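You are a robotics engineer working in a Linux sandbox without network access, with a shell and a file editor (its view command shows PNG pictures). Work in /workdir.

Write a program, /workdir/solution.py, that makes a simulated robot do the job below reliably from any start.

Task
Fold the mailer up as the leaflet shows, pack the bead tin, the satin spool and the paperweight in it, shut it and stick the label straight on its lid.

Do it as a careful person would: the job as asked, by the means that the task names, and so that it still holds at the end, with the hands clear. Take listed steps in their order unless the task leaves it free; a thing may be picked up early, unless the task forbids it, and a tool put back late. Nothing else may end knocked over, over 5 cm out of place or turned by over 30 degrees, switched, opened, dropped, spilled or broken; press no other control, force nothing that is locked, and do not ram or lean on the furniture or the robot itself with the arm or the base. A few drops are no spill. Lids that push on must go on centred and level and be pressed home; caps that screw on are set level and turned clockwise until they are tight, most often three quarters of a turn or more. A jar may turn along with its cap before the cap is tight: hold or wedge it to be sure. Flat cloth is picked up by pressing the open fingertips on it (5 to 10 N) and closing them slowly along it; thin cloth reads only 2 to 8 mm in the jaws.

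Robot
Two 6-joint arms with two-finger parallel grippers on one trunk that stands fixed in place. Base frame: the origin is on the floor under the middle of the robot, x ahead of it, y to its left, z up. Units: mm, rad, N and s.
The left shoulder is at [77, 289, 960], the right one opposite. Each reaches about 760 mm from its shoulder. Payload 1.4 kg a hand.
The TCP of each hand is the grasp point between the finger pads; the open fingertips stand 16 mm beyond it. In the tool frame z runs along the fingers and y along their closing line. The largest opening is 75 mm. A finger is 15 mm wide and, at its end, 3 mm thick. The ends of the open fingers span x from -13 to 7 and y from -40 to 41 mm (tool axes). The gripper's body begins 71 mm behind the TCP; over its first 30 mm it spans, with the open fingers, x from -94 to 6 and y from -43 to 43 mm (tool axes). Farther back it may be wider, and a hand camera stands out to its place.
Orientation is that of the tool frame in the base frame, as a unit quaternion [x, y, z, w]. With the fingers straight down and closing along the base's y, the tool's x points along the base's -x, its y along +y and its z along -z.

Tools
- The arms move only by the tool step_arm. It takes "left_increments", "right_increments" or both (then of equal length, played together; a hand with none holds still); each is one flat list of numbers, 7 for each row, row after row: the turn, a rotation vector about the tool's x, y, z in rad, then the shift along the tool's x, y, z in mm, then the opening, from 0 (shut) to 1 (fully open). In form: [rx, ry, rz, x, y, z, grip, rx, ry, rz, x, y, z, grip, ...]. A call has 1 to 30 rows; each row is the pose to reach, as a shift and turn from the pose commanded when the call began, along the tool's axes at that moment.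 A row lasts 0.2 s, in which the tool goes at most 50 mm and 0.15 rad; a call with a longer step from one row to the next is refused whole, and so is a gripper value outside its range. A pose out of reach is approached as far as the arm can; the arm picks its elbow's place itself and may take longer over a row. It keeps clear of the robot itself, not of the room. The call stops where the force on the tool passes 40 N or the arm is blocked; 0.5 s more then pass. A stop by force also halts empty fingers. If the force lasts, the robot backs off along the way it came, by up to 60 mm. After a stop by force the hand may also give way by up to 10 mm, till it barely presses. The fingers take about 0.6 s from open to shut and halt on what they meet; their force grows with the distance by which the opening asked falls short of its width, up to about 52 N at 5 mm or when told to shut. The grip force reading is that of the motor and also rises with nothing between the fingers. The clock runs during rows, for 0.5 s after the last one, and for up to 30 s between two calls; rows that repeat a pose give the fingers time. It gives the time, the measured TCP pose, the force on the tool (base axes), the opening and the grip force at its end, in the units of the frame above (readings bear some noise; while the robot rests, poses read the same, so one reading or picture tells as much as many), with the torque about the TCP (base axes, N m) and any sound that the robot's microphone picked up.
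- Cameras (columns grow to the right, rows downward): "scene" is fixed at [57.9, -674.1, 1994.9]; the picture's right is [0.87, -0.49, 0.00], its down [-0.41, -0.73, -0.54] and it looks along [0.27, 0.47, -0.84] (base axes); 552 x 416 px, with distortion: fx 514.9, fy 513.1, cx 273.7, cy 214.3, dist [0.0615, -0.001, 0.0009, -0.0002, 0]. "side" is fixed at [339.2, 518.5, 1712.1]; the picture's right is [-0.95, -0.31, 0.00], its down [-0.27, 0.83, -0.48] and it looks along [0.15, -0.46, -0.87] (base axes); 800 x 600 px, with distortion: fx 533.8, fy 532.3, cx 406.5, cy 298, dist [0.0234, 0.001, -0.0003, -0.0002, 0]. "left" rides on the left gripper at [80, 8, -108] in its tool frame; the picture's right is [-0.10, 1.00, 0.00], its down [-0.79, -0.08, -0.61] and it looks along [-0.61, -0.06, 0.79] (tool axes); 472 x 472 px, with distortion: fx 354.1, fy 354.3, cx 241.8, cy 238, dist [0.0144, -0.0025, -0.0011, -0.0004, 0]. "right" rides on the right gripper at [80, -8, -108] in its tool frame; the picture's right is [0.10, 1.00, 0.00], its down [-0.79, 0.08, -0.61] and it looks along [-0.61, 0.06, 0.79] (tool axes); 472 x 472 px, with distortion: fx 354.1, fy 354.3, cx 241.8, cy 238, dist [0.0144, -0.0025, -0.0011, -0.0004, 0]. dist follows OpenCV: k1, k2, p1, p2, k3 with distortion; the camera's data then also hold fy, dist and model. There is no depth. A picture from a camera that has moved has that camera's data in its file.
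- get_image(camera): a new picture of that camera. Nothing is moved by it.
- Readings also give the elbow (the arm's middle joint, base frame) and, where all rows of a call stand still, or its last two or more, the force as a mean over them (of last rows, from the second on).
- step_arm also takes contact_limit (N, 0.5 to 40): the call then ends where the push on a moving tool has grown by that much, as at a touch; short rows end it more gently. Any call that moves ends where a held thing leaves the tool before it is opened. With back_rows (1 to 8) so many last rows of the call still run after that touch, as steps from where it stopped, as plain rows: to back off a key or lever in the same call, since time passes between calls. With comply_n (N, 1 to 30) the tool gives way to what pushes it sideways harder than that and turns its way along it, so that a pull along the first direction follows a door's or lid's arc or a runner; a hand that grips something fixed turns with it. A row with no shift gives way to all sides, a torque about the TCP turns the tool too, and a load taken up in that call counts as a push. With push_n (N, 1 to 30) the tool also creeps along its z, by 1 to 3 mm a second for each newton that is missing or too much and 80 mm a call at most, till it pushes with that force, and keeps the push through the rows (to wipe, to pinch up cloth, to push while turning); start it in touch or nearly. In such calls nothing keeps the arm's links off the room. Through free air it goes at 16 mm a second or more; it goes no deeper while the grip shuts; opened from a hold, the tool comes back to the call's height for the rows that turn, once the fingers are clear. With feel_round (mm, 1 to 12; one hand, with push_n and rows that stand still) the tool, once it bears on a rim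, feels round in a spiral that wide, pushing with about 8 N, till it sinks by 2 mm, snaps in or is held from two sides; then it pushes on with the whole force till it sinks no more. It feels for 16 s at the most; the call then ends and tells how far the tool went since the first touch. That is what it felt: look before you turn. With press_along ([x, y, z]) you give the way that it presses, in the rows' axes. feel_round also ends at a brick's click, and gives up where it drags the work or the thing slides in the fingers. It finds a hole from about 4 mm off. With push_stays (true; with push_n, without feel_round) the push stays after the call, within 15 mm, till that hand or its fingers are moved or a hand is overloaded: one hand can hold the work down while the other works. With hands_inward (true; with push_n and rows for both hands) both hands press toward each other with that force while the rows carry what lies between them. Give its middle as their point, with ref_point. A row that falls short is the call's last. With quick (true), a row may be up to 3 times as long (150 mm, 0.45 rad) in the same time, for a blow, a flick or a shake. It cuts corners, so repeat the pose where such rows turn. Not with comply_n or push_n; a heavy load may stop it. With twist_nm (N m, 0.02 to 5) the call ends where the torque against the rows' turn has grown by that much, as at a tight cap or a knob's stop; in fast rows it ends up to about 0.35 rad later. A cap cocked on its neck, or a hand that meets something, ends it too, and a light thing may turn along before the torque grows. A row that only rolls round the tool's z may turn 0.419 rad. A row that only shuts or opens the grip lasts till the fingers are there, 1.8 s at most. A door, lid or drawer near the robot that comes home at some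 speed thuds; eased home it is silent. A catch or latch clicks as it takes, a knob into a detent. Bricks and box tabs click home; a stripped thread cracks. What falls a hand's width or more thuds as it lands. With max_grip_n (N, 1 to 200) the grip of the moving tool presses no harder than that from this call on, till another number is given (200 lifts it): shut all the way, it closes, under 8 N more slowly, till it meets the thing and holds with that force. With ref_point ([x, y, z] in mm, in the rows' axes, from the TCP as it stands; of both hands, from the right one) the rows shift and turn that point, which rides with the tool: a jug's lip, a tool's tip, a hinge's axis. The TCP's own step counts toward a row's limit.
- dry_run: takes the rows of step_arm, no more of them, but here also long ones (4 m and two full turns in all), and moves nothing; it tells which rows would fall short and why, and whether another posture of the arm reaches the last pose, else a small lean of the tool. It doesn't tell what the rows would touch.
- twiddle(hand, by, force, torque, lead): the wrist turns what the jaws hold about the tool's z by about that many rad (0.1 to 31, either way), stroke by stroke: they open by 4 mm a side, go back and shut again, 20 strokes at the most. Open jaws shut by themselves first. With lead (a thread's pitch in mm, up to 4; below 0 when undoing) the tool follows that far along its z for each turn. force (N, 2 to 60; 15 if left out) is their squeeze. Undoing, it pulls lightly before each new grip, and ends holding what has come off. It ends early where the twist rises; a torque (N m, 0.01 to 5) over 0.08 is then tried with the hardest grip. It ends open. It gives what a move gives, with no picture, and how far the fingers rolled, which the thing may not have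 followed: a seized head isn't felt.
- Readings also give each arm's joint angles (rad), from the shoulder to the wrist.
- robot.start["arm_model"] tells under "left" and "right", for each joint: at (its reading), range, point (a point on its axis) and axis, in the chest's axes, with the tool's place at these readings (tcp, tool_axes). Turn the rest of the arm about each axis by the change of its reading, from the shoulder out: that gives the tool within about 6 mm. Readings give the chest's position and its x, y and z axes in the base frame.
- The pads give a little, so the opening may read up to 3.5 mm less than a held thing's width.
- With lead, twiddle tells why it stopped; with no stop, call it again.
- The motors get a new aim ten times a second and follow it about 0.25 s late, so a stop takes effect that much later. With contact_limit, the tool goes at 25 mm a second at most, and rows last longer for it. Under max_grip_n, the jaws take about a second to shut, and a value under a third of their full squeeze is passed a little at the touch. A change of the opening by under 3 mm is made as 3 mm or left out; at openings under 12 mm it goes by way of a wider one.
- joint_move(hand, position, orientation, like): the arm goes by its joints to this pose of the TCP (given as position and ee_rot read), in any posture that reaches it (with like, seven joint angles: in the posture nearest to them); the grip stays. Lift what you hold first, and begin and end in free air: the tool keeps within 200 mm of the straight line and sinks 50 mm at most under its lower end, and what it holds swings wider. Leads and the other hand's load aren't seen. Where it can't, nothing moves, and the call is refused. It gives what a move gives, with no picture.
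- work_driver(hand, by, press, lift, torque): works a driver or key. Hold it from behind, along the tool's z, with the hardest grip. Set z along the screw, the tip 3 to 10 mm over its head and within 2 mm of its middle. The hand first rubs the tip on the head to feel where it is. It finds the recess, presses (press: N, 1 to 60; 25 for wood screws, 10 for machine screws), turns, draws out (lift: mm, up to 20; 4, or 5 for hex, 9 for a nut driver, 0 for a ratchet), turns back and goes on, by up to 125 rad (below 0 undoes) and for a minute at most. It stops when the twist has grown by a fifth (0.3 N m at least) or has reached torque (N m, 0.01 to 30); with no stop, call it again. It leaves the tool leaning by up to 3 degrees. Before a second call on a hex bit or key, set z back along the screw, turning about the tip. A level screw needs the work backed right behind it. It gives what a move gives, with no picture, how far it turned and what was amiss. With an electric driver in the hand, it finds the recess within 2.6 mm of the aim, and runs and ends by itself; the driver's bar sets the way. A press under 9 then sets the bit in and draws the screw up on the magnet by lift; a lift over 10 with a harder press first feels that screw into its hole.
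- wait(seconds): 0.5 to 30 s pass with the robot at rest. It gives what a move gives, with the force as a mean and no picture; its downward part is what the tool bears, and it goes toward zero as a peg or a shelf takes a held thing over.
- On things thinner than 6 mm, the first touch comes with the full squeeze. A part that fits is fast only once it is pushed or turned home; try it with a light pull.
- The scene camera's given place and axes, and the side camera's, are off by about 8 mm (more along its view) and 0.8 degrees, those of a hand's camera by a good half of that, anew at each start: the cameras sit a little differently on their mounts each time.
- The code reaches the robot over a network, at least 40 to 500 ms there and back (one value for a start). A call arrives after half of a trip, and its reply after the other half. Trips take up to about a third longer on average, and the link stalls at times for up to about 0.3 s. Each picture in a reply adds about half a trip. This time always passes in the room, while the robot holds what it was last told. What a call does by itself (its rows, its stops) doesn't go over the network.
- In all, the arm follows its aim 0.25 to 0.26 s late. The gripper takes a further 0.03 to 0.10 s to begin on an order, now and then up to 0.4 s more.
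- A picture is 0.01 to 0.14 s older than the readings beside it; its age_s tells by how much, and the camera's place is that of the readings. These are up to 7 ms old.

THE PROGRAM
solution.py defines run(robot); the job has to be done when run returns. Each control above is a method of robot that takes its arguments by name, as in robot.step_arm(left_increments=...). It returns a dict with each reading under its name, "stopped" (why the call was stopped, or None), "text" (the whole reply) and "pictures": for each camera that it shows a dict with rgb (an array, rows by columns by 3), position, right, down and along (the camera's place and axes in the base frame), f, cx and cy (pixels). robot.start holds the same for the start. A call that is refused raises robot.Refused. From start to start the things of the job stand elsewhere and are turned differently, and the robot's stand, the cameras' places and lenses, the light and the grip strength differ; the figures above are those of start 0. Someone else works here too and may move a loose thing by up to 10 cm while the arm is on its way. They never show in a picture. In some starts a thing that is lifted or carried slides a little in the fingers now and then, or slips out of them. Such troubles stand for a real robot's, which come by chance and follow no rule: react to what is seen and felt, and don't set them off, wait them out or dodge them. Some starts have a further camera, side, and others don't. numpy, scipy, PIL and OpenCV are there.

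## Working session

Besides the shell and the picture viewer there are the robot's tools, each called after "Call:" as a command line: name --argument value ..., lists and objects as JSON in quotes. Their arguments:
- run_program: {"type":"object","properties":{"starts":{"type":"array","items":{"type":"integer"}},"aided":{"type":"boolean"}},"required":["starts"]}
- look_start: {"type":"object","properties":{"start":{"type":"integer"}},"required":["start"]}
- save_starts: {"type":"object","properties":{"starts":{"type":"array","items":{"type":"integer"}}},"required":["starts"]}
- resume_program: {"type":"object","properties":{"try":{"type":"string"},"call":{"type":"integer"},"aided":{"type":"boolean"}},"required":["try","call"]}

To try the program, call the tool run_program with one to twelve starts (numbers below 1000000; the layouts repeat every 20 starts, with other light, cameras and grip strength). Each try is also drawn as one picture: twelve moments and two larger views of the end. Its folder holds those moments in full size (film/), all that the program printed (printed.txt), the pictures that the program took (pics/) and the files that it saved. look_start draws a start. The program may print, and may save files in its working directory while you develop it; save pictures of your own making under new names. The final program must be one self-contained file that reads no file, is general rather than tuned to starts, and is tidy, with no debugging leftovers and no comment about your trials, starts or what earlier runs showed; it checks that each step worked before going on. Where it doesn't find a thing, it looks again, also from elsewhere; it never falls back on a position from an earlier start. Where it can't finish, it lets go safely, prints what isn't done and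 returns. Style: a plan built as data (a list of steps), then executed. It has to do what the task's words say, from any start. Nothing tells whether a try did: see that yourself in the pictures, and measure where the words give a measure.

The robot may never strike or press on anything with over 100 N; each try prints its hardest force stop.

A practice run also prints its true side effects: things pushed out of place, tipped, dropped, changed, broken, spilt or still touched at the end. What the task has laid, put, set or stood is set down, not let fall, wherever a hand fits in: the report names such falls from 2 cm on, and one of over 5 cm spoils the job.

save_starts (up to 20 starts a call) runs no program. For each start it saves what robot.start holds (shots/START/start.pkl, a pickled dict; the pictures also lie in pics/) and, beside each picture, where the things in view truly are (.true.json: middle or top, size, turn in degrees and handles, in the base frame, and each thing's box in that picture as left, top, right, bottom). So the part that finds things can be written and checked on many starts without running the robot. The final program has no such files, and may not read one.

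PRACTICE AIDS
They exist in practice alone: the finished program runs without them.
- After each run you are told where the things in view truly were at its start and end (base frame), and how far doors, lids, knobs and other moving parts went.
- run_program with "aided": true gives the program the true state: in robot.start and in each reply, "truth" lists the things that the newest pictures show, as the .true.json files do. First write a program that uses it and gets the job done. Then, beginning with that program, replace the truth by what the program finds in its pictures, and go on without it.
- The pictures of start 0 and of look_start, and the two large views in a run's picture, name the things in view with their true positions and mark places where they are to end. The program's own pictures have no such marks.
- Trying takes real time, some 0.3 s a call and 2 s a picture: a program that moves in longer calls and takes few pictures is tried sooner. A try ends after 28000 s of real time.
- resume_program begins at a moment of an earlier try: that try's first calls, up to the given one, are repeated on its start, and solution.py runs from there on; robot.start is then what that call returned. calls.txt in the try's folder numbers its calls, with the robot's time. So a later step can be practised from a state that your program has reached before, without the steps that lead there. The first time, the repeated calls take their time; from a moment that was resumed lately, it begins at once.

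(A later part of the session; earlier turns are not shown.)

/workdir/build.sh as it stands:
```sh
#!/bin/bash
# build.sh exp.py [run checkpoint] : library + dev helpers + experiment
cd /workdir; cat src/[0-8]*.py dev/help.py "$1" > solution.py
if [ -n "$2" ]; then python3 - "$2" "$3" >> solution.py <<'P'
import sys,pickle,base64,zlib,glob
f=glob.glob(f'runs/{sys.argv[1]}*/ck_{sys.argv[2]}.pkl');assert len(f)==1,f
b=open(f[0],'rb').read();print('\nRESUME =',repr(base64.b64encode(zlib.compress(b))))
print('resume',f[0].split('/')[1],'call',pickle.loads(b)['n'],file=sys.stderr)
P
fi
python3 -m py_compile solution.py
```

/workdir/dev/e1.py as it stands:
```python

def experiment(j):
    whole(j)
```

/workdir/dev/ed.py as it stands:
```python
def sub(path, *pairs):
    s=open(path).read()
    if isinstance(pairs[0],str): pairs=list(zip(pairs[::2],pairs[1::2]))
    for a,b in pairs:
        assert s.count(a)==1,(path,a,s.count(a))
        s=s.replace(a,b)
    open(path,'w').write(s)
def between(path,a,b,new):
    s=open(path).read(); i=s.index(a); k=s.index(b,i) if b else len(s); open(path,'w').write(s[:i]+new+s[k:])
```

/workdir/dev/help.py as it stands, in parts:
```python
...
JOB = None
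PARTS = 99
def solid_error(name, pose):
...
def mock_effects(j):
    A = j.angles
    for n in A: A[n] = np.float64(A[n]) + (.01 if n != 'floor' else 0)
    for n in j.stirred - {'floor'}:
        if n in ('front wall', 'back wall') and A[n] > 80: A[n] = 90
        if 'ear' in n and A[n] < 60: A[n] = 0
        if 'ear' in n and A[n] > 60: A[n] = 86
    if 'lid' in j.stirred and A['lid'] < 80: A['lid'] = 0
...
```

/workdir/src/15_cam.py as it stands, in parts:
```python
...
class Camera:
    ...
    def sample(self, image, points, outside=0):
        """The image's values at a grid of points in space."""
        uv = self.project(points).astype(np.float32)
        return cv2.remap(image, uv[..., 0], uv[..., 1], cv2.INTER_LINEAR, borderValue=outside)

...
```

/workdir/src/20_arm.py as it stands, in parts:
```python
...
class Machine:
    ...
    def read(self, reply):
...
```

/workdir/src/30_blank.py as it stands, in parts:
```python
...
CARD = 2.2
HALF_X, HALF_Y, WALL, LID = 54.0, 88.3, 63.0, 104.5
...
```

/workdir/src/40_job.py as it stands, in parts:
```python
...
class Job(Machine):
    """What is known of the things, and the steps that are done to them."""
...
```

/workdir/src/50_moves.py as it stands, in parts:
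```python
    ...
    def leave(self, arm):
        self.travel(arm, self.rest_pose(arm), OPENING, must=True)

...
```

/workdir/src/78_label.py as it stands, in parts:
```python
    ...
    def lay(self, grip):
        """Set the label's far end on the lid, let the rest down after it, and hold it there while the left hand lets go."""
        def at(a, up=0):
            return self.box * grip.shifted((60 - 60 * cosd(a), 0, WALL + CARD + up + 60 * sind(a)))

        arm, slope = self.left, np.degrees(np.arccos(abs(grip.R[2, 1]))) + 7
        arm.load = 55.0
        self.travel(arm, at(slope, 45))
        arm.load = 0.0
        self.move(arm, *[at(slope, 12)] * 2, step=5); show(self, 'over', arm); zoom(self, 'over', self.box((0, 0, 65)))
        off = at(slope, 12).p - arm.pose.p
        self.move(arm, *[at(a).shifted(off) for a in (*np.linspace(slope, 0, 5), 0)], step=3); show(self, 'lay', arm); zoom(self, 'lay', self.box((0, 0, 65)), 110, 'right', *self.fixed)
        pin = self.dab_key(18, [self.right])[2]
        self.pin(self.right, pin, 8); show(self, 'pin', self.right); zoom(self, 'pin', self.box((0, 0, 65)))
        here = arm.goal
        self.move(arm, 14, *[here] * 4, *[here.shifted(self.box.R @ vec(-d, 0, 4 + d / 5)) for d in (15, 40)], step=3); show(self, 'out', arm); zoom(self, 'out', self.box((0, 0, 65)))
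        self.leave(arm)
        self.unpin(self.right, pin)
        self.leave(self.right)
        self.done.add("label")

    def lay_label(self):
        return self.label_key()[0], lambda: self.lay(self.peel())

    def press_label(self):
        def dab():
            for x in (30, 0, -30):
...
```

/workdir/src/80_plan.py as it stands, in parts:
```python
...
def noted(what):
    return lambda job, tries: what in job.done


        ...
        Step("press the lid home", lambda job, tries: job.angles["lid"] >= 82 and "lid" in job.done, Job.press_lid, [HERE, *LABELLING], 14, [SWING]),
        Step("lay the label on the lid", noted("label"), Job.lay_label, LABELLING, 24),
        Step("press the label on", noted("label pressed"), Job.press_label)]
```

```bash
cd /workdir; cat > /tmp/p.py <<'E'
exec(open('/workdir/dev/ed.py').read())
sub('src/78_label.py', '''        self.leave(self.right)
        self.done.add("label")
''', '''        self.leave(self.right)

    def labelled(self):
        """Whether the last look showed the middle of the lid white, and no longer pink."""
        grid = self.box(np.array([[(x, y, WALL + CARD) for x in range(-30, 31, 5)] for y in range(-20, 21, 5)]))
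        reds = np.concatenate([camera.sample(camera.tint[..., 0], grid)[camera.sample(camera.free, grid) > 0] for camera in self.cameras])
        return np.median(reds) < 0.05
''')
sub('src/80_plan.py', 'noted("label"), Job.lay_label', 'lambda job, tries: job.labelled(), Job.lay_label')
E
python3 /tmp/p.py; sed -i 's/^PARTS = 99/PARTS = 4/' dev/help.py; cat dev/mock.py | head -70; sleep 100; tail -n 3 /tmp/m0.out /tmp/mock0/log.txt;  tail -n 3 /tmp/m9.out /tmp/mock9/log.txt
```

```text
# dry check of solution.py against a kinematic stand-in: python3 dev/mock.py [start]
import sys,pickle,os,shutil
MD=os.environ.get('MD','/tmp/mock'); os.makedirs(MD,exist_ok=True); os.chdir(MD)
for f in os.listdir('.'): os.remove(f)
exec(compile(open('/workdir/solution.py').read(),'solution.py','exec'))
class Mock:
    class Refused(Exception): pass
    def __init__(s,n):
        s.start=pickle.load(open(f'/workdir/shots/{n%20}/start.pkl','rb')); s.t=0
        s.arms=[Arm(s.start,k) for k in ('left','right')]
        if RESUME:
            j=Job.__new__(Job); load_state(j,pickle.loads(zlib.decompress(base64.b64decode(RESUME)))); s.arms=j.arms
        s.start.update(s.reply(),pictures=s.start['pictures'])
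    def reply(s):
        r=dict(t=s.t,stopped=None,text='',pictures={})
        for a in s.arms:
            q=np.zeros(7); q[a.joints]=a.q; p,R,_,_=a.chain(a.q)
            r.update({a.name+'_position':p,a.name+'_ee_rot':Rotation.from_matrix(R).as_quat(),a.name+'_joint angles':q,a.name+'_opening':a.grip*75,a.name+'_contact_force':[0,0,0],a.name+'_finger_force':0})
        return r
    def step_arm(s,**k):
        for a in s.arms:
            rows=k.get(a.name+'_increments')
            if rows is None: continue
            base=a.sent; rows=np.reshape(rows,(-1,7))
            for r in rows:
                T=base*Pose(r[3:6],exp_rot(r[:3]))
                def f(q):
                    p,R,_,_=a.chain(q); return np.r_[(p-T.p)/200,log_rot(R@T.R.T)]
                q0=a.qc if hasattr(a,'qc') else a.q
                a.qc=least_squares(f,q0).x; a.drift=np.clip(a.drift+(a.qc-q0)/.004,-1,1)
            a.q=a.qc-a.drift*STICTION; a.sent=T; a.grip=rows[-1,6]
        s.t+=.2*max(len(v)/7 for n,v in k.items() if n.endswith("increments"))+.5
        return s.reply()
    def wait(s,seconds): s.t+=seconds; return s.reply()
    def get_image(s,camera): return dict(text='',pictures={camera:s.start['pictures'][camera]})
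MOCK=True
Arm.pose=property(lambda a:a.goal)
import json,glob
N=int(sys.argv[1]) if len(sys.argv)>1 else 14
T={}
for f in glob.glob(f'/workdir/shots/{N%20}/pics/*.true.json'):
    for t in json.load(open(f))['things']: T[t['name']]=t
def mock_set_up(j):
    def f():
        m=T['mailer']; j.box=flat(*m['centre'][:2],m['yaw']+90); fe,b=LAYOUTS[N%20]
        j.edge=flat(j.box.p[0]-165,0,0); foot=flat(j.box(FLAT_EDGES[0])[:,0].max()+25,j.box.p[1],0)
        j.things={'leaflet':Slab(foot * Pose(R=turn(Y, -66)), [(-20, 260), (340, 260), (340, -260), (-20, -260)], -100, 4),'board':block(flat(*b),133,63,10),'feeder':block(flat(*fe),62,62,76)}
        for n in ITEMS: j.note_item(n,flat(*T[n]['centre'][:2],T[n]['yaw']))
        j.items['label']=flat(*fe,815)*Pose((-39,0,0)); j.done.add('set up')
    return 0,f
PLAN[0]=PLAN[0]._replace(way=mock_set_up)
Job.view=lambda j,n:Camera(j.robot.start['pictures'][n])
Job.find_items=Job.find_feeder=lambda j,c:None
spot=lambda *a:(1,None)
Job.see_item=lambda j,n,near:near
_reply=Mock.reply
def reply(s):
    r=_reply(s)
    if s.arms[1].grip==0: r['right_opening']=48
    return r
Mock.reply=reply
_nib=Job.nibble
def nib(j,arm):
    _nib(j,arm); j.done.add(arm.name+' tabs')
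Job.nibble=nib
import time; t0=time.time()
m=Mock(N); run(m)
L=open('log.txt').read() if os.path.exists('log.txt') else ''
print('mock',N,'t',round(m.t),'cpu',round(time.time()-t0), L[L.find('Traceback'):][-900:] if 'Traceback' in L or 'Error' in L or 'Failed' in L else 'ok')
==> /tmp/m0.out <==
STOP could not start the right back ear
mock 0 t 593 cpu 59 ok

==> /tmp/mock0/log.txt <==
  state fw=90 bw=90
  look 14 call 213 box [400.  60.] 0 cpu 57 48:46
STOP could not start the right back ear
==> /tmp/m9.out <==
STOP could not start the right back ear
mock 9 t 581 cpu 62 ok

==> /tmp/mock9/log.txt <==
  state fw=90 bw=90
  look 14 call 204 box [400. 200.] 0 cpu 61 48:49
STOP could not start the right back ear
```

```bash
cd /workdir; export OMP_NUM_THREADS=1 OPENBLAS_NUM_THREADS=1; cat > /tmp/p.py <<'E'
exec(open('/workdir/dev/ed.py').read())
sub('dev/help.py', "if 'ear' in n and A[n] < 60: A[n] = 0", "if 'ear' in n and A[n] < 60 and j.stirred & {'front wall', 'back wall'}: A[n] = 0")
sub('dev/mock.py', "Job.nibble=nib\n", "Job.nibble=nib\nJob.labelled=lambda j:j.tries['lay the label on the lid']>0\n")
E
python3 /tmp/p.py; ./build.sh dev/e1.py; (MD=/tmp/mock0 python3 dev/mock.py 0 > /tmp/m0.out 2>&1 &) ; MD=/tmp/mock9 python3 dev/mock.py 9 > /tmp/m9.out 2>&1; sleep 15; tail -n 3 /tmp/m0.out /tmp/m9.out; grep -c '##' /tmp/mock0/log.txt; grep '!!' /tmp/mock[09]/log.txt
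```

```text
==> /tmp/m0.out <==
END 28 tries 1453.1
mock 0 t 1453 cpu 145 ok

==> /tmp/m9.out <==
END 28 tries 1418.2999999999997
mock 9 t 1418 cpu 148 ok
28
```

Call:
run_program --starts '[41,43,44,46,48,31,34,38,49,50,55,59]' --aided true

```text
start 41: the program ran to its end; ended at 3275 s after 1187 calls; force stops 0; side effects: none; picture: runs/093_start41/film.png
truly, at the start (base frame, mm): mailer middle [327.0, 89.0, 741.0], turned -99.0 degrees; bead tin middle [379.0, -203.0, 758.0], turned -76.0 degrees; mailer inside top [331.0, 89.0, 743.0], turned -99.0 degrees; satin spool middle [291.0, -215.0, 758.0], turned -76.0 degrees; paperweight middle [463.0, -178.0, 758.0], turned -70.0 degrees; label middle [277.0, 418.0, 815.0], turned -96.0 degrees; mailer front wall middle [242.0, 102.0, 741.0], turned to 0.0 degrees (shut 90.0, open 0.0); mailer left outer wall middle [345.0, 208.0, 741.0], turned to -0.0 degrees (shut 90.0, open 0.0); mailer left front ear middle [260.0, 210.0, 741.0], turned to -0.0 degrees (shut 90.0, open 0.0); mailer back wall middle [411.0, 77.0, 741.0], turned to -0.0 degrees (shut 90.0, open 0.0); mailer left wall top middle [350.0, 243.0, 741.0], turned to 0.0 degrees (shut 90.0, open 0.0); mailer left back ear middle [426.0, 184.0, 741.0], turned to 0.0 degrees (shut 90.0, open 0.0); mailer left inner wall middle [355.0, 276.0, 741.0], turned to 0.0 degrees (shut 90.0, open 0.0); mailer right front ear middle [227.0, -6.0, 741.0], turned to -0.0 degrees (shut 90.0, open 0.0); mailer right outer wall middle [309.0, -29.0, 741.0], turned to -0.0 degrees (shut 90.0, open 0.0); mailer right back ear middle [394.0, -31.0, 741.0], turned to 0.0 degrees (shut 90.0, open 0.0)
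truly, at the end (base frame, mm): label middle [394.0, 94.0, 804.0], turned -114.0 degrees; label feeder middle [314.0, 415.0, 777.0], turned -97.0 degrees; mailer left wall top middle [425.0, 176.0, 805.0], turned to 89.4 degrees (shut 90.0, open 0.0); mailer right wall top middle [354.0, 21.0, 805.0], turned to 88.7 degrees (shut 90.0, open 0.0); mailer left front ear middle [397.0, 188.0, 772.0], turned to 89.5 degrees (shut 90.0, open 0.0); mailer front wall middle [340.0, 121.0, 773.0], turned to 89.2 degrees (shut 90.0, open 0.0); mailer tuck flap middle [342.0, 120.0, 772.0], turned to 88.2 degrees (shut 90.0, open 0.0); mailer lid middle [389.0, 98.0, 802.0], turned to 91.3 degrees (shut 90.0, open 0.0); mailer left lid wing middle [421.0, 165.0, 779.0], turned to 96.2 degrees (shut 90.0, open 0.0); mailer left outer wall middle [426.0, 179.0, 773.0], turned to 89.6 degrees (shut 90.0, open 0.0); mailer left inner wall middle [423.0, 172.0, 774.0], turned to 89.9 degrees (shut 90.0, open 0.0); mailer right outer wall middle [352.0, 18.0, 773.0], turned to 89.6 degrees (shut 90.0, open 0.0); mailer right lid wing middle [359.0, 30.0, 779.0], turned to 97.8 degrees (shut 90.0, open 0.0); mailer right inner wall middle [355.0, 24.0, 774.0], turned to 90.7 degrees (shut 90.0, open 0.0); order picking board middle [378.0, -198.0, 744.0], turned -76.0 degrees; mailer back wall middle [438.0, 76.0, 773.0], turned to 91.2 degrees (shut 90.0, open 0.0)
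truly, parts that move: mailer front wall turns from 90 (shut) to 0 (open) degrees: 0 at the start, -0.1 to 152.6 on the way, 89.2 at the end; mailer left outer wall turns from 90 (shut) to 0 (open) degrees: -0 at the start, -8.2 to 90.4 on the way, 89.6 at the end; mailer left front ear turns from 90 (shut) to 0 (open) degrees: -0 at the start, -45 to 153 on the way, 89.5 at the end; mailer back wall turns from 90 (shut) to 0 (open) degrees: -0 at the start, -0 to 148.6 on the way, 91.2 at the end; mailer left wall top turns from 90 (shut) to 0 (open) degrees: 0 at the start, -0.6 to 99.5 on the way, 89.4 at the end; mailer left back ear turns from 90 (shut) to 0 (open) degrees: 0 at the start, -6.6 to 149.2 on the way, 89.5 at the end; mailer left inner wall turns from 90 (shut) to 0 (open) degrees: 0 at the start, -0.2 to 110.4 on the way, 89.9 at the end; mailer right front ear turns from 90 (shut) to 0 (open) degrees: -0 at the start, -44.6 to 150.9 on the way, 89.5 at the end
start the front wall: the arm stopped short: out of reach
pack the paperweight: stopped in row 6 (right hand): the held thing left the tool; the commanded pose is now the measured one
END 38 tries 3273.5

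start 43: the program ran to its end; ended at 2802 s after 946 calls; force stops 0; side effects: none; picture: runs/093_start43/film.png
truly, at the start (base frame, mm): mailer middle [370.0, 125.0, 741.0], turned -89.0 degrees; bead tin middle [383.0, -231.0, 758.0], turned -75.0 degrees; mailer inside top [374.0, 125.0, 743.0], turned -89.0 degrees; satin spool middle [295.0, -245.0, 758.0], turned -75.0 degrees; paperweight middle [466.0, -203.0, 758.0], turned -69.0 degrees; label middle [397.0, 457.0, 815.0], turned -113.0 degrees; mailer front wall middle [285.0, 124.0, 741.0], turned to 0.0 degrees (shut 90.0, open 0.0); mailer left front ear middle [284.0, 233.0, 741.0], turned to -0.0 degrees (shut 90.0, open 0.0); mailer left outer wall middle [368.0, 245.0, 741.0], turned to -0.0 degrees (shut 90.0, open 0.0); mailer right front ear middle [288.0, 15.0, 741.0], turned to -0.0 degrees (shut 90.0, open 0.0); mailer left wall top middle [368.0, 280.0, 741.0], turned to 0.0 degrees (shut 90.0, open 0.0); mailer back wall middle [456.0, 127.0, 741.0], turned to -0.0 degrees (shut 90.0, open 0.0); mailer right outer wall middle [372.0, 5.0, 741.0], turned to -0.0 degrees (shut 90.0, open 0.0); mailer left inner wall middle [367.0, 314.0, 741.0], turned to 0.0 degrees (shut 90.0, open 0.0); mailer left back ear middle [453.0, 235.0, 741.0], turned to 0.0 degrees (shut 90.0, open 0.0); mailer right wall top middle [373.0, -30.0, 741.0], turned to 0.0 degrees (shut 90.0, open 0.0)
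truly, at the end (base frame, mm): label middle [377.0, 119.0, 804.0], turned -114.0 degrees; mailer left wall top middle [409.0, 194.0, 805.0], turned to 90.0 degrees (shut 90.0, open 0.0); mailer left front ear middle [381.0, 206.0, 772.0], turned to 89.5 degrees (shut 90.0, open 0.0); mailer front wall middle [325.0, 139.0, 773.0], turned to 89.4 degrees (shut 90.0, open 0.0); mailer tuck flap middle [327.0, 137.0, 772.0], turned to 88.1 degrees (shut 90.0, open 0.0); mailer lid middle [374.0, 116.0, 802.0], turned to 91.5 degrees (shut 90.0, open 0.0); mailer right wall top middle [339.0, 39.0, 805.0], turned to 89.4 degrees (shut 90.0, open 0.0); mailer left lid wing middle [406.0, 184.0, 779.0], turned to 96.1 degrees (shut 90.0, open 0.0); mailer left inner wall middle [408.0, 190.0, 774.0], turned to 89.4 degrees (shut 90.0, open 0.0); mailer left outer wall middle [411.0, 197.0, 773.0], turned to 89.6 degrees (shut 90.0, open 0.0); mailer right outer wall middle [338.0, 35.0, 773.0], turned to 89.6 degrees (shut 90.0, open 0.0); mailer right lid wing middle [345.0, 48.0, 779.0], turned to 97.5 degrees (shut 90.0, open 0.0); mailer right inner wall middle [341.0, 42.0, 774.0], turned to 90.0 degrees (shut 90.0, open 0.0); label feeder middle [432.0, 442.0, 777.0], turned -114.0 degrees; mailer back wall middle [423.0, 94.0, 773.0], turned to 91.1 degrees (shut 90.0, open 0.0); order picking board middle [381.0, -226.0, 744.0], turned -75.0 degrees
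truly, parts that move: mailer front wall turns from 90 (shut) to 0 (open) degrees: 0 at the start, 0 to 148.9 on the way, 89.4 at the end; mailer left front ear turns from 90 (shut) to 0 (open) degrees: -0 at the start, -30.5 to 154.9 on the way, 89.5 at the end; mailer left outer wall turns from 90 (shut) to 0 (open) degrees: -0 at the start, -0.5 to 90.4 on the way, 89.6 at the end; mailer right front ear turns from 90 (shut) to 0 (open) degrees: -0 at the start, -29.5 to 160 on the way, 89.5 at the end; mailer left wall top turns from 90 (shut) to 0 (open) degrees: 0 at the start, -0.8 to 99.5 on the way, 90 at the end; mailer back wall turns from 90 (shut) to 0 (open) degrees: -0 at the start, -0 to 154.5 on the way, 91.1 at the end; mailer right outer wall turns from 90 (shut) to 0 (open) degrees: -0 at the start, -3.7 to 90.4 on the way, 89.6 at the end; mailer left inner wall turns from 90 (shut) to 0 (open) degrees: 0 at the start, -0.1 to 107.7 on the way, 89.4 at the end
END 33 tries 2798.9

start 44: the program ran to its end; ended at 1156 s after 400 calls; force stops 0; side effects: none; picture: runs/093_start44/film.png
truly, at the start (base frame, mm): mailer middle [371.0, 108.0, 742.0], turned -102.0 degrees; bead tin middle [391.0, -178.0, 758.0], turned -76.0 degrees; mailer inside top [375.0, 108.0, 743.0], turned -102.0 degrees; satin spool middle [303.0, -190.0, 758.0], turned -76.0 degrees; paperweight middle [475.0, -152.0, 758.0], turned -70.0 degrees; label middle [368.0, 478.0, 815.0], turned -97.0 degrees; mailer right inner wall middle [332.0, -77.0, 742.0], turned to -0.1 degrees (shut 90.0, open 0.0); mailer right wall top middle [339.0, -43.0, 742.0], turned to -0.0 degrees (shut 90.0, open 0.0); order picking board middle [389.0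, -173.0, 745.0], turned -76.0 degrees; mailer right outer wall middle [346.0, -9.0, 742.0], turned to 0.0 degrees (shut 90.0, open 0.0); mailer right front ear middle [267.0, 20.0, 742.0], turned to -0.0 degrees (shut 90.0, open 0.0); mailer right back ear middle [431.0, -16.0, 742.0], turned to 0.0 degrees (shut 90.0, open 0.0); mailer front wall middle [288.0, 126.0, 742.0], turned to -0.0 degrees (shut 90.0, open 0.0); mailer left front ear middle [312.0, 232.0, 742.0], turned to -0.0 degrees (shut 90.0, open 0.0); mailer right lid wing middle [517.0, -25.0, 742.0], turned to 0.0 degrees (shut 90.0, open 0.0); mailer left outer wall middle [397.0, 226.0, 742.0], turned to -0.0 degrees (shut 90.0, open 0.0)
truly, at the end (base frame, mm): mailer middle [418.0, 164.0, 741.0], turned -64.0 degrees; bead tin middle [390.0, -178.0, 758.0], turned -76.0 degrees; mailer inside top [422.0, 166.0, 743.0], turned -64.0 degrees; satin spool middle [303.0, -190.0, 758.0], turned -76.0 degrees; paperweight middle [475.0, -152.0, 758.0], turned -70.0 degrees; label middle [368.0, 478.0, 815.0], turned -97.0 degrees; mailer left lid wing middle [440.0, 286.0, 856.0], turned to -0.0 degrees (shut 90.0, open 0.0); mailer tuck flap middle [496.0, 202.0, 934.0], turned to 0.6 degrees (shut 90.0, open 0.0); mailer left front ear middle [319.0, 237.0, 771.0], turned to -5.0 degrees (shut 90.0, open 0.0); mailer left inner wall middle [336.0, 334.0, 742.0], turned to 0.2 degrees (shut 90.0, open 0.0); mailer lid middle [484.0, 196.0, 855.0], turned to -0.2 degrees (shut 90.0, open 0.0); mailer left wall top middle [351.0, 303.0, 742.0], turned to -0.2 degrees (shut 90.0, open 0.0); mailer left back ear middle [435.0, 290.0, 769.0], turned to -28.2 degrees (shut 90.0, open 0.0); mailer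 left outer wall middle [366.0, 272.0, 742.0], turned to 0.0 degrees (shut 90.0, open 0.0); label feeder middle [406.0, 473.0, 777.0], turned -97.0 degrees; mailer front wall middle [368.0, 140.0, 773.0], turned to 87.2 degrees (shut 90.0, open 0.0)
truly, parts that move: mailer right inner wall turns from 90 (shut) to 0 (open) degrees: -0.1 at the start, -0.1 to 1.3 on the way, 0.2 at the end; mailer right wall top turns from 90 (shut) to 0 (open) degrees: -0 at the start, -0.5 to 0.9 on the way, -0.2 at the end; mailer right outer wall turns from 90 (shut) to 0 (open) degrees: 0 at the start, -3.7 to 0.8 on the way, 0 at the end; mailer right front ear turns from 90 (shut) to 0 (open) degrees: -0 at the start, -26.3 to -0 on the way, -12.2 at the end; mailer right back ear turns from 90 (shut) to 0 (open) degrees: 0 at the start, -53.5 to 148.4 on the way, 86.2 at the end; mailer front wall turns from 90 (shut) to 0 (open) degrees: -0 at the start, -0 to 147.5 on the way, 87.2 at the end; mailer left front ear turns from 90 (shut) to 0 (open) degrees: -0 at the start, -27.9 to 68.6 on the way, -5 at the end; mailer right lid wing turns from 90 (shut) to 0 (open) degrees: 0 at the start, -2.1 to 0 on the way, -0.9 at the end
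start the left back ear: the hands have no room for it
start the left back ear: the hands have no room for it
start the left back ear: the hands have no room for it
start the left back ear: the hands have no room for it
start the left back ear: the hands have no room for it
STOP could not start the left back ear

start 46: the program ran to its end; ended at 2844 s after 1089 calls; force stops 0; side effects: none; picture: runs/093_start46/film.png
truly, at the start (base frame, mm): mailer middle [431.0, 43.0, 741.0], turned -72.0 degrees; bead tin middle [420.0, -307.0, 758.0], turned -87.0 degrees; mailer inside top [435.0, 44.0, 743.0], turned -72.0 degrees; satin spool middle [332.0, -303.0, 758.0], turned -87.0 degrees; paperweight middle [508.0, -298.0, 758.0], turned -81.0 degrees; label middle [429.0, 353.0, 815.0], turned -101.0 degrees; label feeder middle [466.0, 346.0, 777.0], turned -101.0 degrees; mailer left inner wall middle [374.0, 223.0, 741.0], turned to 0.0 degrees (shut 90.0, open 0.0); mailer left wall top middle [385.0, 190.0, 741.0], turned to 0.0 degrees (shut 90.0, open 0.0); order picking board middle [420.0, -302.0, 744.0], turned -87.0 degrees; mailer left outer wall middle [395.0, 157.0, 741.0], turned to -0.0 degrees (shut 90.0, open 0.0); mailer left front ear middle [318.0, 121.0, 741.0], turned to -0.0 degrees (shut 90.0, open 0.0); mailer left back ear middle [479.0, 172.0, 741.0], turned to 0.0 degrees (shut 90.0, open 0.0); mailer left lid wing middle [563.0, 189.0, 741.0], turned to 0.0 degrees (shut 90.0, open 0.0)
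truly, at the end (base frame, mm): mailer middle [410.0, 82.0, 741.0], turned -116.0 degrees; bead tin middle [419.0, 118.0, 770.0], turned -86.0 degrees; mailer inside top [414.0, 80.0, 743.0], turned -116.0 degrees; satin spool middle [388.0, 51.0, 752.0], turned -60.0 degrees; paperweight middle [415.0, 119.0, 752.0], turned -23.0 degrees; label middle [429.0, 353.0, 815.0], turned -101.0 degrees; mailer tuck flap middle [356.0, 108.0, 861.0], turned to 44.2 degrees (shut 90.0, open 0.0); mailer right lid wing middle [373.0, 14.0, 816.0], turned to 89.9 degrees (shut 90.0, open 0.0); mailer right wall top middle [373.0, 5.0, 805.0], turned to 88.3 degrees (shut 90.0, open 0.0); mailer left lid wing middle [440.0, 152.0, 816.0], turned to 91.9 degrees (shut 90.0, open 0.0); mailer left wall top middle [447.0, 159.0, 805.0], turned to 89.6 degrees (shut 90.0, open 0.0); mailer lid middle [419.0, 78.0, 835.0], turned to 53.3 degrees (shut 90.0, open 0.0); mailer front wall middle [362.0, 105.0, 773.0], turned to 90.8 degrees (shut 90.0, open 0.0); mailer right outer wall middle [372.0, 2.0, 773.0], turned to 89.6 degrees (shut 90.0, open 0.0); mailer right inner wall middle [375.0, 9.0, 774.0], turned to 91.1 degrees (shut 90.0, open 0.0); label feeder middle [466.0, 346.0, 777.0], turned -101.0 degrees
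truly, parts that move: mailer left inner wall turns from 90 (shut) to 0 (open) degrees: 0 at the start, -0.2 to 110.6 on the way, 89.7 at the end; mailer left wall top turns from 90 (shut) to 0 (open) degrees: 0 at the start, -0.6 to 99.7 on the way, 89.6 at the end; mailer left outer wall turns from 90 (shut) to 0 (open) degrees: -0 at the start, -0.1 to 90.4 on the way, 89.6 at the end; mailer left front ear turns from 90 (shut) to 0 (open) degrees: -0 at the start, -43.5 to 157 on the way, 89.5 at the end; mailer left back ear turns from 90 (shut) to 0 (open) degrees: 0 at the start, -29.8 to 152.1 on the way, 89.5 at the end; mailer left lid wing turns from 90 (shut) to 0 (open) degrees: 0 at the start, -2.9 to 166.2 on the way, 91.9 at the end; mailer right inner wall turns from 90 (shut) to 0 (open) degrees: 0 at the start, -0.4 to 110.2 on the way, 91.1 at the end; mailer right front ear turns from 90 (shut) to 0 (open) degrees: -0 at the start, -42.6 to 155.3 on the way, 89.5 at the end
start the left back ear: the hands have no room for it
start the left back ear: the hands have no room for it
fold the tuck flap: the hands cannot slide the mailer
fold the tuck flap: the hands cannot slide the mailer
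STOP could not fold the tuck flap

start 48: the program ran to its end; ended at 1964 s after 744 calls; force stops 0; side effects: none; picture: runs/093_start48/film.png
truly, at the start (base frame, mm): mailer middle [362.0, 151.0, 741.0], turned -53.0 degrees; bead tin middle [358.0, -192.0, 758.0], turned -102.0 degrees; mailer inside top [365.0, 154.0, 743.0], turned -53.0 degrees; satin spool middle [274.0, -165.0, 758.0], turned -102.0 degrees; paperweight middle [445.0, -206.0, 758.0], turned -96.0 degrees; label middle [279.0, 497.0, 815.0], turned -116.0 degrees; mailer left outer wall middle [289.0, 247.0, 741.0], turned to -0.0 degrees (shut 90.0, open 0.0); mailer left wall top middle [268.0, 275.0, 741.0], turned to 0.0 degrees (shut 90.0, open 0.0); mailer left back ear middle [363.0, 289.0, 741.0], turned to 0.0 degrees (shut 90.0, open 0.0); mailer left inner wall middle [247.0, 302.0, 741.0], turned to 0.0 degrees (shut 90.0, open 0.0); mailer left front ear middle [229.0, 187.0, 741.0], turned to -0.0 degrees (shut 90.0, open 0.0); mailer back wall middle [430.0, 203.0, 741.0], turned to -0.0 degrees (shut 90.0, open 0.0); mailer front wall middle [294.0, 100.0, 741.0], turned to 0.0 degrees (shut 90.0, open 0.0); mailer left lid wing middle [436.0, 334.0, 741.0], turned to 0.0 degrees (shut 90.0, open 0.0); mailer lid middle [497.0, 254.0, 741.0], turned to -0.0 degrees (shut 90.0, open 0.0); label feeder middle [313.0, 480.0, 777.0], turned -116.0 degrees
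truly, at the end (base frame, mm): mailer middle [373.0, 131.0, 741.0], turned -99.0 degrees; bead tin middle [358.0, -192.0, 758.0], turned -102.0 degrees; mailer inside top [377.0, 130.0, 743.0], turned -99.0 degrees; satin spool middle [274.0, -165.0, 758.0], turned -102.0 degrees; paperweight middle [445.0, -206.0, 758.0], turned -96.0 degrees; label middle [279.0, 497.0, 815.0], turned -116.0 degrees; mailer right lid wing middle [413.0, 23.0, 857.0], turned to -0.6 degrees (shut 90.0, open 0.0); mailer tuck flap middle [430.0, 122.0, 937.0], turned to 0.3 degrees (shut 90.0, open 0.0); mailer left lid wing middle [445.0, 221.0, 857.0], turned to -0.0 degrees (shut 90.0, open 0.0); mailer left front ear middle [356.0, 220.0, 772.0], turned to 89.3 degrees (shut 90.0, open 0.0); mailer right wall top middle [359.0, 47.0, 805.0], turned to 89.0 degrees (shut 90.0, open 0.0); label feeder middle [313.0, 480.0, 777.0], turned -116.0 degrees; mailer lid middle [429.0, 122.0, 857.0], turned to 0.2 degrees (shut 90.0, open 0.0); mailer front wall middle [319.0, 140.0, 773.0], turned to 88.6 degrees (shut 90.0, open 0.0); mailer right outer wall middle [359.0, 44.0, 773.0], turned to 89.5 degrees (shut 90.0, open 0.0); mailer left back ear middle [417.0, 212.0, 772.0], turned to 85.4 degrees (shut 90.0, open 0.0)
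truly, parts that move: mailer left outer wall turns from 90 (shut) to 0 (open) degrees: -0 at the start, -0.1 to 3.7 on the way, 0 at the end; mailer left wall top turns from 90 (shut) to 0 (open) degrees: 0 at the start, -0.8 to 13.7 on the way, 0.6 at the end; mailer left back ear turns from 90 (shut) to 0 (open) degrees: 0 at the start, -29.3 to 148.4 on the way, 85.4 at the end; mailer left inner wall turns from 90 (shut) to 0 (open) degrees: 0 at the start, -0.8 to 13.6 on the way, -0.2 at the end; mailer left front ear turns from 90 (shut) to 0 (open) degrees: -0 at the start, -28.9 to 153.9 on the way, 89.3 at the end; mailer back wall turns from 90 (shut) to 0 (open) degrees: -0 at the start, -0 to 154.8 on the way, 88.7 at the end; mailer front wall turns from 90 (shut) to 0 (open) degrees: 0 at the start, 0 to 148.5 on the way, 88.6 at the end; mailer left lid wing turns from 90 (shut) to 0 (open) degrees: 0 at the start, -0.1 to 0 on the way, -0 at the end
STOP could not crease the left side

start 31: the program ran to its end; ended at 2032 s after 809 calls; force stops 1, the hardest at 40 N; side effects: none; picture: runs/093_start31/film.png
truly, at the start (base frame, mm): mailer middle [301.0, 65.0, 741.0], turned -95.0 degrees; bead tin middle [361.0, -258.0, 758.0], turned -88.0 degrees; mailer inside top [305.0, 64.0, 743.0], turned -95.0 degrees; satin spool middle [273.0, -252.0, 758.0], turned -88.0 degrees; paperweight middle [449.0, -249.0, 758.0], turned -82.0 degrees; label middle [335.0, 397.0, 815.0], turned -97.0 degrees; order picking board middle [361.0, -253.0, 744.0], turned -88.0 degrees; mailer right inner wall middle [286.0, -124.0, 741.0], turned to 0.0 degrees (shut 90.0, open 0.0); mailer left outer wall middle [311.0,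 184.0, 741.0], turned to -0.0 degrees (shut 90.0, open 0.0); mailer back wall middle [387.0, 58.0, 741.0], turned to -0.0 degrees (shut 90.0, open 0.0); mailer right wall top middle [289.0, -90.0, 741.0], turned to 0.0 degrees (shut 90.0, open 0.0); mailer front wall middle [216.0, 71.0, 741.0], turned to 0.0 degrees (shut 90.0, open 0.0); mailer left back ear middle [394.0, 166.0, 741.0], turned to 0.0 degrees (shut 90.0, open 0.0); mailer left front ear middle [226.0, 180.0, 741.0], turned to -0.0 degrees (shut 90.0, open 0.0); mailer right back ear middle [377.0, -50.0, 741.0], turned to 0.0 degrees (shut 90.0, open 0.0); mailer left wall top middle [314.0, 219.0, 741.0], turned to 0.0 degrees (shut 90.0, open 0.0)
truly, at the end (base frame, mm): mailer middle [392.0, 12.0, 741.0], turned -110.0 degrees; bead tin middle [361.0, -258.0, 758.0], turned -88.0 degrees; mailer inside top [396.0, 11.0, 743.0], turned -110.0 degrees; satin spool middle [273.0, -252.0, 758.0], turned -88.0 degrees; paperweight middle [449.0, -249.0, 758.0], turned -82.0 degrees; label middle [335.0, 397.0, 815.0], turned -97.0 degrees; mailer right lid wing middle [408.0, -100.0, 857.0], turned to 0.1 degrees (shut 90.0, open 0.0); mailer tuck flap middle [443.0, -6.0, 937.0], turned to 0.2 degrees (shut 90.0, open 0.0); mailer right wall top middle [363.0, -68.0, 805.0], turned to 89.2 degrees (shut 90.0, open 0.0); mailer left inner wall middle [428.0, 108.0, 814.0], turned to 70.3 degrees (shut 90.0, open 0.0); mailer left lid wing middle [478.0, 88.0, 857.0], turned to 0.1 degrees (shut 90.0, open 0.0); mailer left wall top middle [437.0, 133.0, 794.0], turned to 26.9 degrees (shut 90.0, open 0.0); mailer right outer wall middle [362.0, -71.0, 773.0], turned to 89.6 degrees (shut 90.0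, open 0.0); order picking board middle [361.0, -253.0, 744.0], turned -88.0 degrees; mailer right inner wall middle [364.0, -64.0, 774.0], turned to 90.2 degrees (shut 90.0, open 0.0); mailer left front ear middle [394.0, 103.0, 771.0], turned to 89.3 degrees (shut 90.0, open 0.0)
truly, parts that move: mailer right inner wall turns from 90 (shut) to 0 (open) degrees: 0 at the start, 0 to 107.2 on the way, 90.2 at the end; mailer left outer wall turns from 90 (shut) to 0 (open) degrees: -0 at the start, -0.1 to 90.5 on the way, 51.7 at the end; mailer back wall turns from 90 (shut) to 0 (open) degrees: -0 at the start, -0 to 152.2 on the way, 90.2 at the end; mailer right wall top turns from 90 (shut) to 0 (open) degrees: 0 at the start, -1 to 99.4 on the way, 89.2 at the end; mailer front wall turns from 90 (shut) to 0 (open) degrees: 0 at the start, -0.8 to 148.6 on the way, 90.8 at the end; mailer left back ear turns from 90 (shut) to 0 (open) degrees: 0 at the start, -44.7 to 162.2 on the way, 89.3 at the end; mailer left front ear turns from 90 (shut) to 0 (open) degrees: -0 at the start, -29.8 to 160 on the way, 89.3 at the end; mailer right back ear turns from 90 (shut) to 0 (open) degrees: 0 at the start, -43.6 to 149.1 on the way, 89.5 at the end
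start the left back ear: the hands have no room for it
roll the left side: the arm stopped short: stopped in row 6 (right hand): the force on the tool passed its limit at 40 N (the readings are from after the stop); the commanded pose is now the measured one
roll the left side: the arm stopped short: out of reach
drawing back: the arm stopped short: out of reach
drawing back: the arm stopped short: out of reach
drawing back: the arm stopped short: out of reach
drawing back: the arm stopped short: out of reach
STOP could not roll the left side

start 34: the program ran to its end; ended at 1071 s after 373 calls; force stops 0; side effects: none; picture: runs/093_start34/film.png
truly, at the start (base frame, mm): mailer middle [356.0, 108.0, 741.0], turned -88.0 degrees; bead tin middle [399.0, -214.0, 758.0], turned -74.0 degrees; mailer inside top [360.0, 108.0, 743.0], turned -88.0 degrees; satin spool middle [312.0, -230.0, 758.0], turned -74.0 degrees; paperweight middle [482.0, -185.0, 758.0], turned -68.0 degrees; label middle [371.0, 424.0, 815.0], turned -107.0 degrees; mailer right inner wall middle [364.0, -81.0, 741.0], turned to 0.0 degrees (shut 90.0, open 0.0); mailer left outer wall middle [352.0, 228.0, 741.0], turned to -0.0 degrees (shut 90.0, open 0.0); mailer right wall top middle [362.0, -47.0, 741.0], turned to 0.0 degrees (shut 90.0, open 0.0); mailer left wall top middle [350.0, 263.0, 741.0], turned to 0.0 degrees (shut 90.0, open 0.0); mailer left front ear middle [268.0, 213.0, 741.0], turned to -0.0 degrees (shut 90.0, open 0.0); mailer left back ear middle [436.0, 220.0, 741.0], turned to 0.0 degrees (shut 90.0, open 0.0); mailer right outer wall middle [361.0, -12.0, 741.0], turned to -0.0 degrees (shut 90.0, open 0.0); mailer front wall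 middle [271.0, 105.0, 741.0], turned to 0.0 degrees (shut 90.0, open 0.0); mailer back wall middle [442.0, 111.0, 741.0], turned to -0.0 degrees (shut 90.0, open 0.0); mailer right front ear middle [277.0, -4.0, 741.0], turned to -0.0 degrees (shut 90.0, open 0.0)
truly, at the end (base frame, mm): mailer middle [399.0, 114.0, 741.0], turned -70.0 degrees; bead tin middle [399.0, -214.0, 758.0], turned -74.0 degrees; mailer inside top [403.0, 116.0, 743.0], turned -70.0 degrees; satin spool middle [312.0, -230.0, 758.0], turned -74.0 degrees; paperweight middle [482.0, -185.0, 758.0], turned -68.0 degrees; label middle [371.0, 424.0, 815.0], turned -107.0 degrees; mailer left lid wing middle [434.0, 234.0, 855.0], turned to -0.0 degrees (shut 90.0, open 0.0); mailer tuck flap middle [481.0, 144.0, 934.0], turned to 0.5 degrees (shut 90.0, open 0.0); mailer left front ear middle [307.0, 197.0, 771.0], turned to -6.6 degrees (shut 90.0, open 0.0); mailer left inner wall middle [335.0, 292.0, 742.0], turned to 0.2 degrees (shut 90.0, open 0.0); mailer left wall top middle [346.0, 260.0, 742.0], turned to -0.2 degrees (shut 90.0, open 0.0); mailer lid middle [469.0, 139.0, 855.0], turned to -0.1 degrees (shut 90.0, open 0.0); mailer left outer wall middle [358.0, 227.0, 742.0], turned to 0.3 degrees (shut 90.0, open 0.0); mailer left back ear middle [427.0, 238.0, 769.0], turned to -24.5 degrees (shut 90.0, open 0.0); label feeder middle [408.0, 412.0, 777.0], turned -107.0 degrees; mailer front wall middle [347.0, 96.0, 773.0], turned to 87.8 degrees (shut 90.0, open 0.0)
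truly, parts that move: mailer right inner wall turns from 90 (shut) to 0 (open) degrees: 0 at the start, 0 to 1.3 on the way, 0.3 at the end; mailer left outer wall turns from 90 (shut) to 0 (open) degrees: -0 at the start, -0.2 to 1.4 on the way, 0.3 at the end; mailer right wall top turns from 90 (shut) to 0 (open) degrees: 0 at the start, -0.3 to 1.3 on the way, -0.2 at the end; mailer left wall top turns from 90 (shut) to 0 (open) degrees: 0 at the start, -0.7 to 0.3 on the way, -0.2 at the end; mailer left front ear turns from 90 (shut) to 0 (open) degrees: -0 at the start, -38.6 to 62.7 on the way, -6.6 at the end; mailer left back ear turns from 90 (shut) to 0 (open) degrees: 0 at the start, -46.9 to 0 on the way, -24.5 at the end; mailer right outer wall turns from 90 (shut) to 0 (open) degrees: -0 at the start, -5.3 to 0.9 on the way, 0.1 at the end; mailer front wall turns from 90 (shut) to 0 (open) degrees: 0 at the start, -0.1 to 150.7 on the way, 87.8 at the end
start the left back ear: the hands have no room for it
start the left back ear: the hands have no room for it
start the left back ear: the hands have no room for it
start the left back ear: the hands have no room for it
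start the left back ear: the hands have no room for it
STOP could not start the left back ear

start 38: the program ran to its end; ended at 2231 s after 875 calls; force stops 0; side effects: none; picture: runs/093_start38/film.png
truly, at the start (base frame, mm): mailer middle [426.0, 60.0, 741.0], turned -111.0 degrees; bead tin middle [430.0, -294.0, 758.0], turned -87.0 degrees; mailer inside top [430.0, 58.0, 743.0], turned -111.0 degrees; satin spool middle [341.0, -289.0, 758.0], turned -87.0 degrees; paperweight middle [517.0, -285.0, 758.0], turned -81.0 degrees; label middle [396.0, 394.0, 815.0], turned -114.0 degrees; mailer right inner wall middle [358.0, -117.0, 741.0], turned to 0.0 degrees (shut 90.0, open 0.0); order picking board middle [429.0, -289.0, 744.0], turned -87.0 degrees; mailer right wall top middle [370.0, -85.0, 741.0], turned to 0.0 degrees (shut 90.0, open 0.0); label feeder middle [431.0, 379.0, 777.0], turned -114.0 degrees; mailer right outer wall middle [383.0, -52.0, 741.0], turned to -0.0 degrees (shut 90.0, open 0.0); mailer right back ear middle [465.0, -72.0, 741.0], turned to 0.0 degrees (shut 90.0, open 0.0); mailer right front ear middle [308.0, -11.0, 741.0], turned to -0.0 degrees (shut 90.0, open 0.0); mailer right lid wing middle [548.0, -95.0, 741.0], turned to 0.0 degrees (shut 90.0, open 0.0); mailer left front ear middle [387.0, 192.0, 741.0], turned to -0.0 degrees (shut 90.0, open 0.0); mailer back wall middle [506.0, 29.0, 741.0], turned to -0.0 degrees (shut 90.0, open 0.0)
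truly, at the end (base frame, mm): mailer middle [360.0, 110.0, 741.0], turned -114.0 degrees; bead tin middle [400.0, 132.0, 770.0], turned -78.0 degrees; mailer inside top [363.0, 109.0, 743.0], turned -114.0 degrees; satin spool middle [347.0, 80.0, 752.0], turned -82.0 degrees; paperweight middle [401.0, 133.0, 752.0], turned -24.0 degrees; label middle [396.0, 394.0, 815.0], turned -114.0 degrees; mailer tuck flap middle [349.0, 115.0, 900.0], turned to 72.1 degrees (shut 90.0, open 0.0); mailer right lid wing middle [341.0, 37.0, 845.0], turned to 95.5 degrees (shut 90.0, open 0.0); mailer left lid wing middle [402.0, 173.0, 845.0], turned to 95.5 degrees (shut 90.0, open 0.0); mailer left wall top middle [395.0, 188.0, 805.0], turned to 88.9 degrees (shut 90.0, open 0.0); mailer right wall top middle [325.0, 33.0, 805.0], turned to 88.7 degrees (shut 90.0, open 0.0); mailer lid middle [391.0, 96.0, 853.0], turned to 21.2 degrees (shut 90.0, open 0.0); mailer left outer wall middle [396.0, 191.0, 773.0], turned to 89.6 degrees (shut 90.0, open 0.0); mailer front wall middle [310.0, 133.0, 773.0], turned to 89.9 degrees (shut 90.0, open 0.0); label feeder middle [431.0, 379.0, 777.0], turned -114.0 degrees; mailer right outer wall middle [323.0, 30.0, 773.0], turned to 89.6 degrees (shut 90.0, open 0.0)
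truly, parts that move: mailer right inner wall turns from 90 (shut) to 0 (open) degrees: 0 at the start, 0 to 110.4 on the way, 90.5 at the end; mailer right wall top turns from 90 (shut) to 0 (open) degrees: 0 at the start, -0.8 to 99.4 on the way, 88.7 at the end; mailer right outer wall turns from 90 (shut) to 0 (open) degrees: -0 at the start, -3.5 to 90.4 on the way, 89.6 at the end; mailer right back ear turns from 90 (shut) to 0 (open) degrees: 0 at the start, -41 to 148.3 on the way, 89.5 at the end; mailer right front ear turns from 90 (shut) to 0 (open) degrees: -0 at the start, -36.6 to 154.1 on the way, 89.5 at the end; mailer right lid wing turns from 90 (shut) to 0 (open) degrees: 0 at the start, -8.5 to 172 on the way, 95.5 at the end; mailer left front ear turns from 90 (shut) to 0 (open) degrees: -0 at the start, -37 to 155 on the way, 89.5 at the end; mailer back wall turns from 90 (shut) to 0 (open) degrees: -0 at the start, -0 to 151.4 on the way, 90.2 at the end
swing the lid down: the hands cannot slide the mailer
swing the lid down: the hands cannot slide the mailer
swing the lid down: the hands cannot slide the mailer
swing the lid down: the hands cannot slide the mailer
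STOP could not swing the lid down

start 49: the program ran to its end; ended at 2683 s after 1055 calls; force stops 0; side effects: none; picture: runs/093_start49/film.png
truly, at the start (base frame, mm): mailer middle [413.0, 211.0, 741.0], turned -97.0 degrees; bead tin middle [463.0, -108.0, 758.0], turned -90.0 degrees; mailer inside top [417.0, 210.0, 743.0], turned -97.0 degrees; satin spool middle [375.0, -98.0, 758.0], turned -90.0 degrees; paperweight middle [551.0, -104.0, 758.0], turned -84.0 degrees; label middle [430.0, 530.0, 815.0], turned -120.0 degrees; mailer front wall middle [328.0, 222.0, 741.0], turned to 0.0 degrees (shut 90.0, open 0.0); mailer left front ear middle [343.0, 329.0, 741.0], turned to -0.0 degrees (shut 90.0, open 0.0); mailer right front ear middle [315.0, 114.0, 741.0], turned to -0.0 degrees (shut 90.0, open 0.0); mailer left outer wall middle [428.0, 330.0, 741.0], turned to -0.0 degrees (shut 90.0, open 0.0); mailer left wall top middle [433.0, 364.0, 741.0], turned to 0.0 degrees (shut 90.0, open 0.0); mailer right outer wall middle [397.0, 92.0, 741.0], turned to -0.0 degrees (shut 90.0, open 0.0); mailer back wall middle [498.0, 200.0, 741.0], turned to -0.0 degrees (shut 90.0, open 0.0); mailer left inner wall middle [437.0, 398.0, 741.0], turned to 0.0 degrees (shut 90.0, open 0.0); mailer right wall top middle [393.0, 57.0, 741.0], turned to 0.0 degrees (shut 90.0, open 0.0); mailer left back ear middle [510.0, 308.0, 741.0], turned to 0.0 degrees (shut 90.0, open 0.0)
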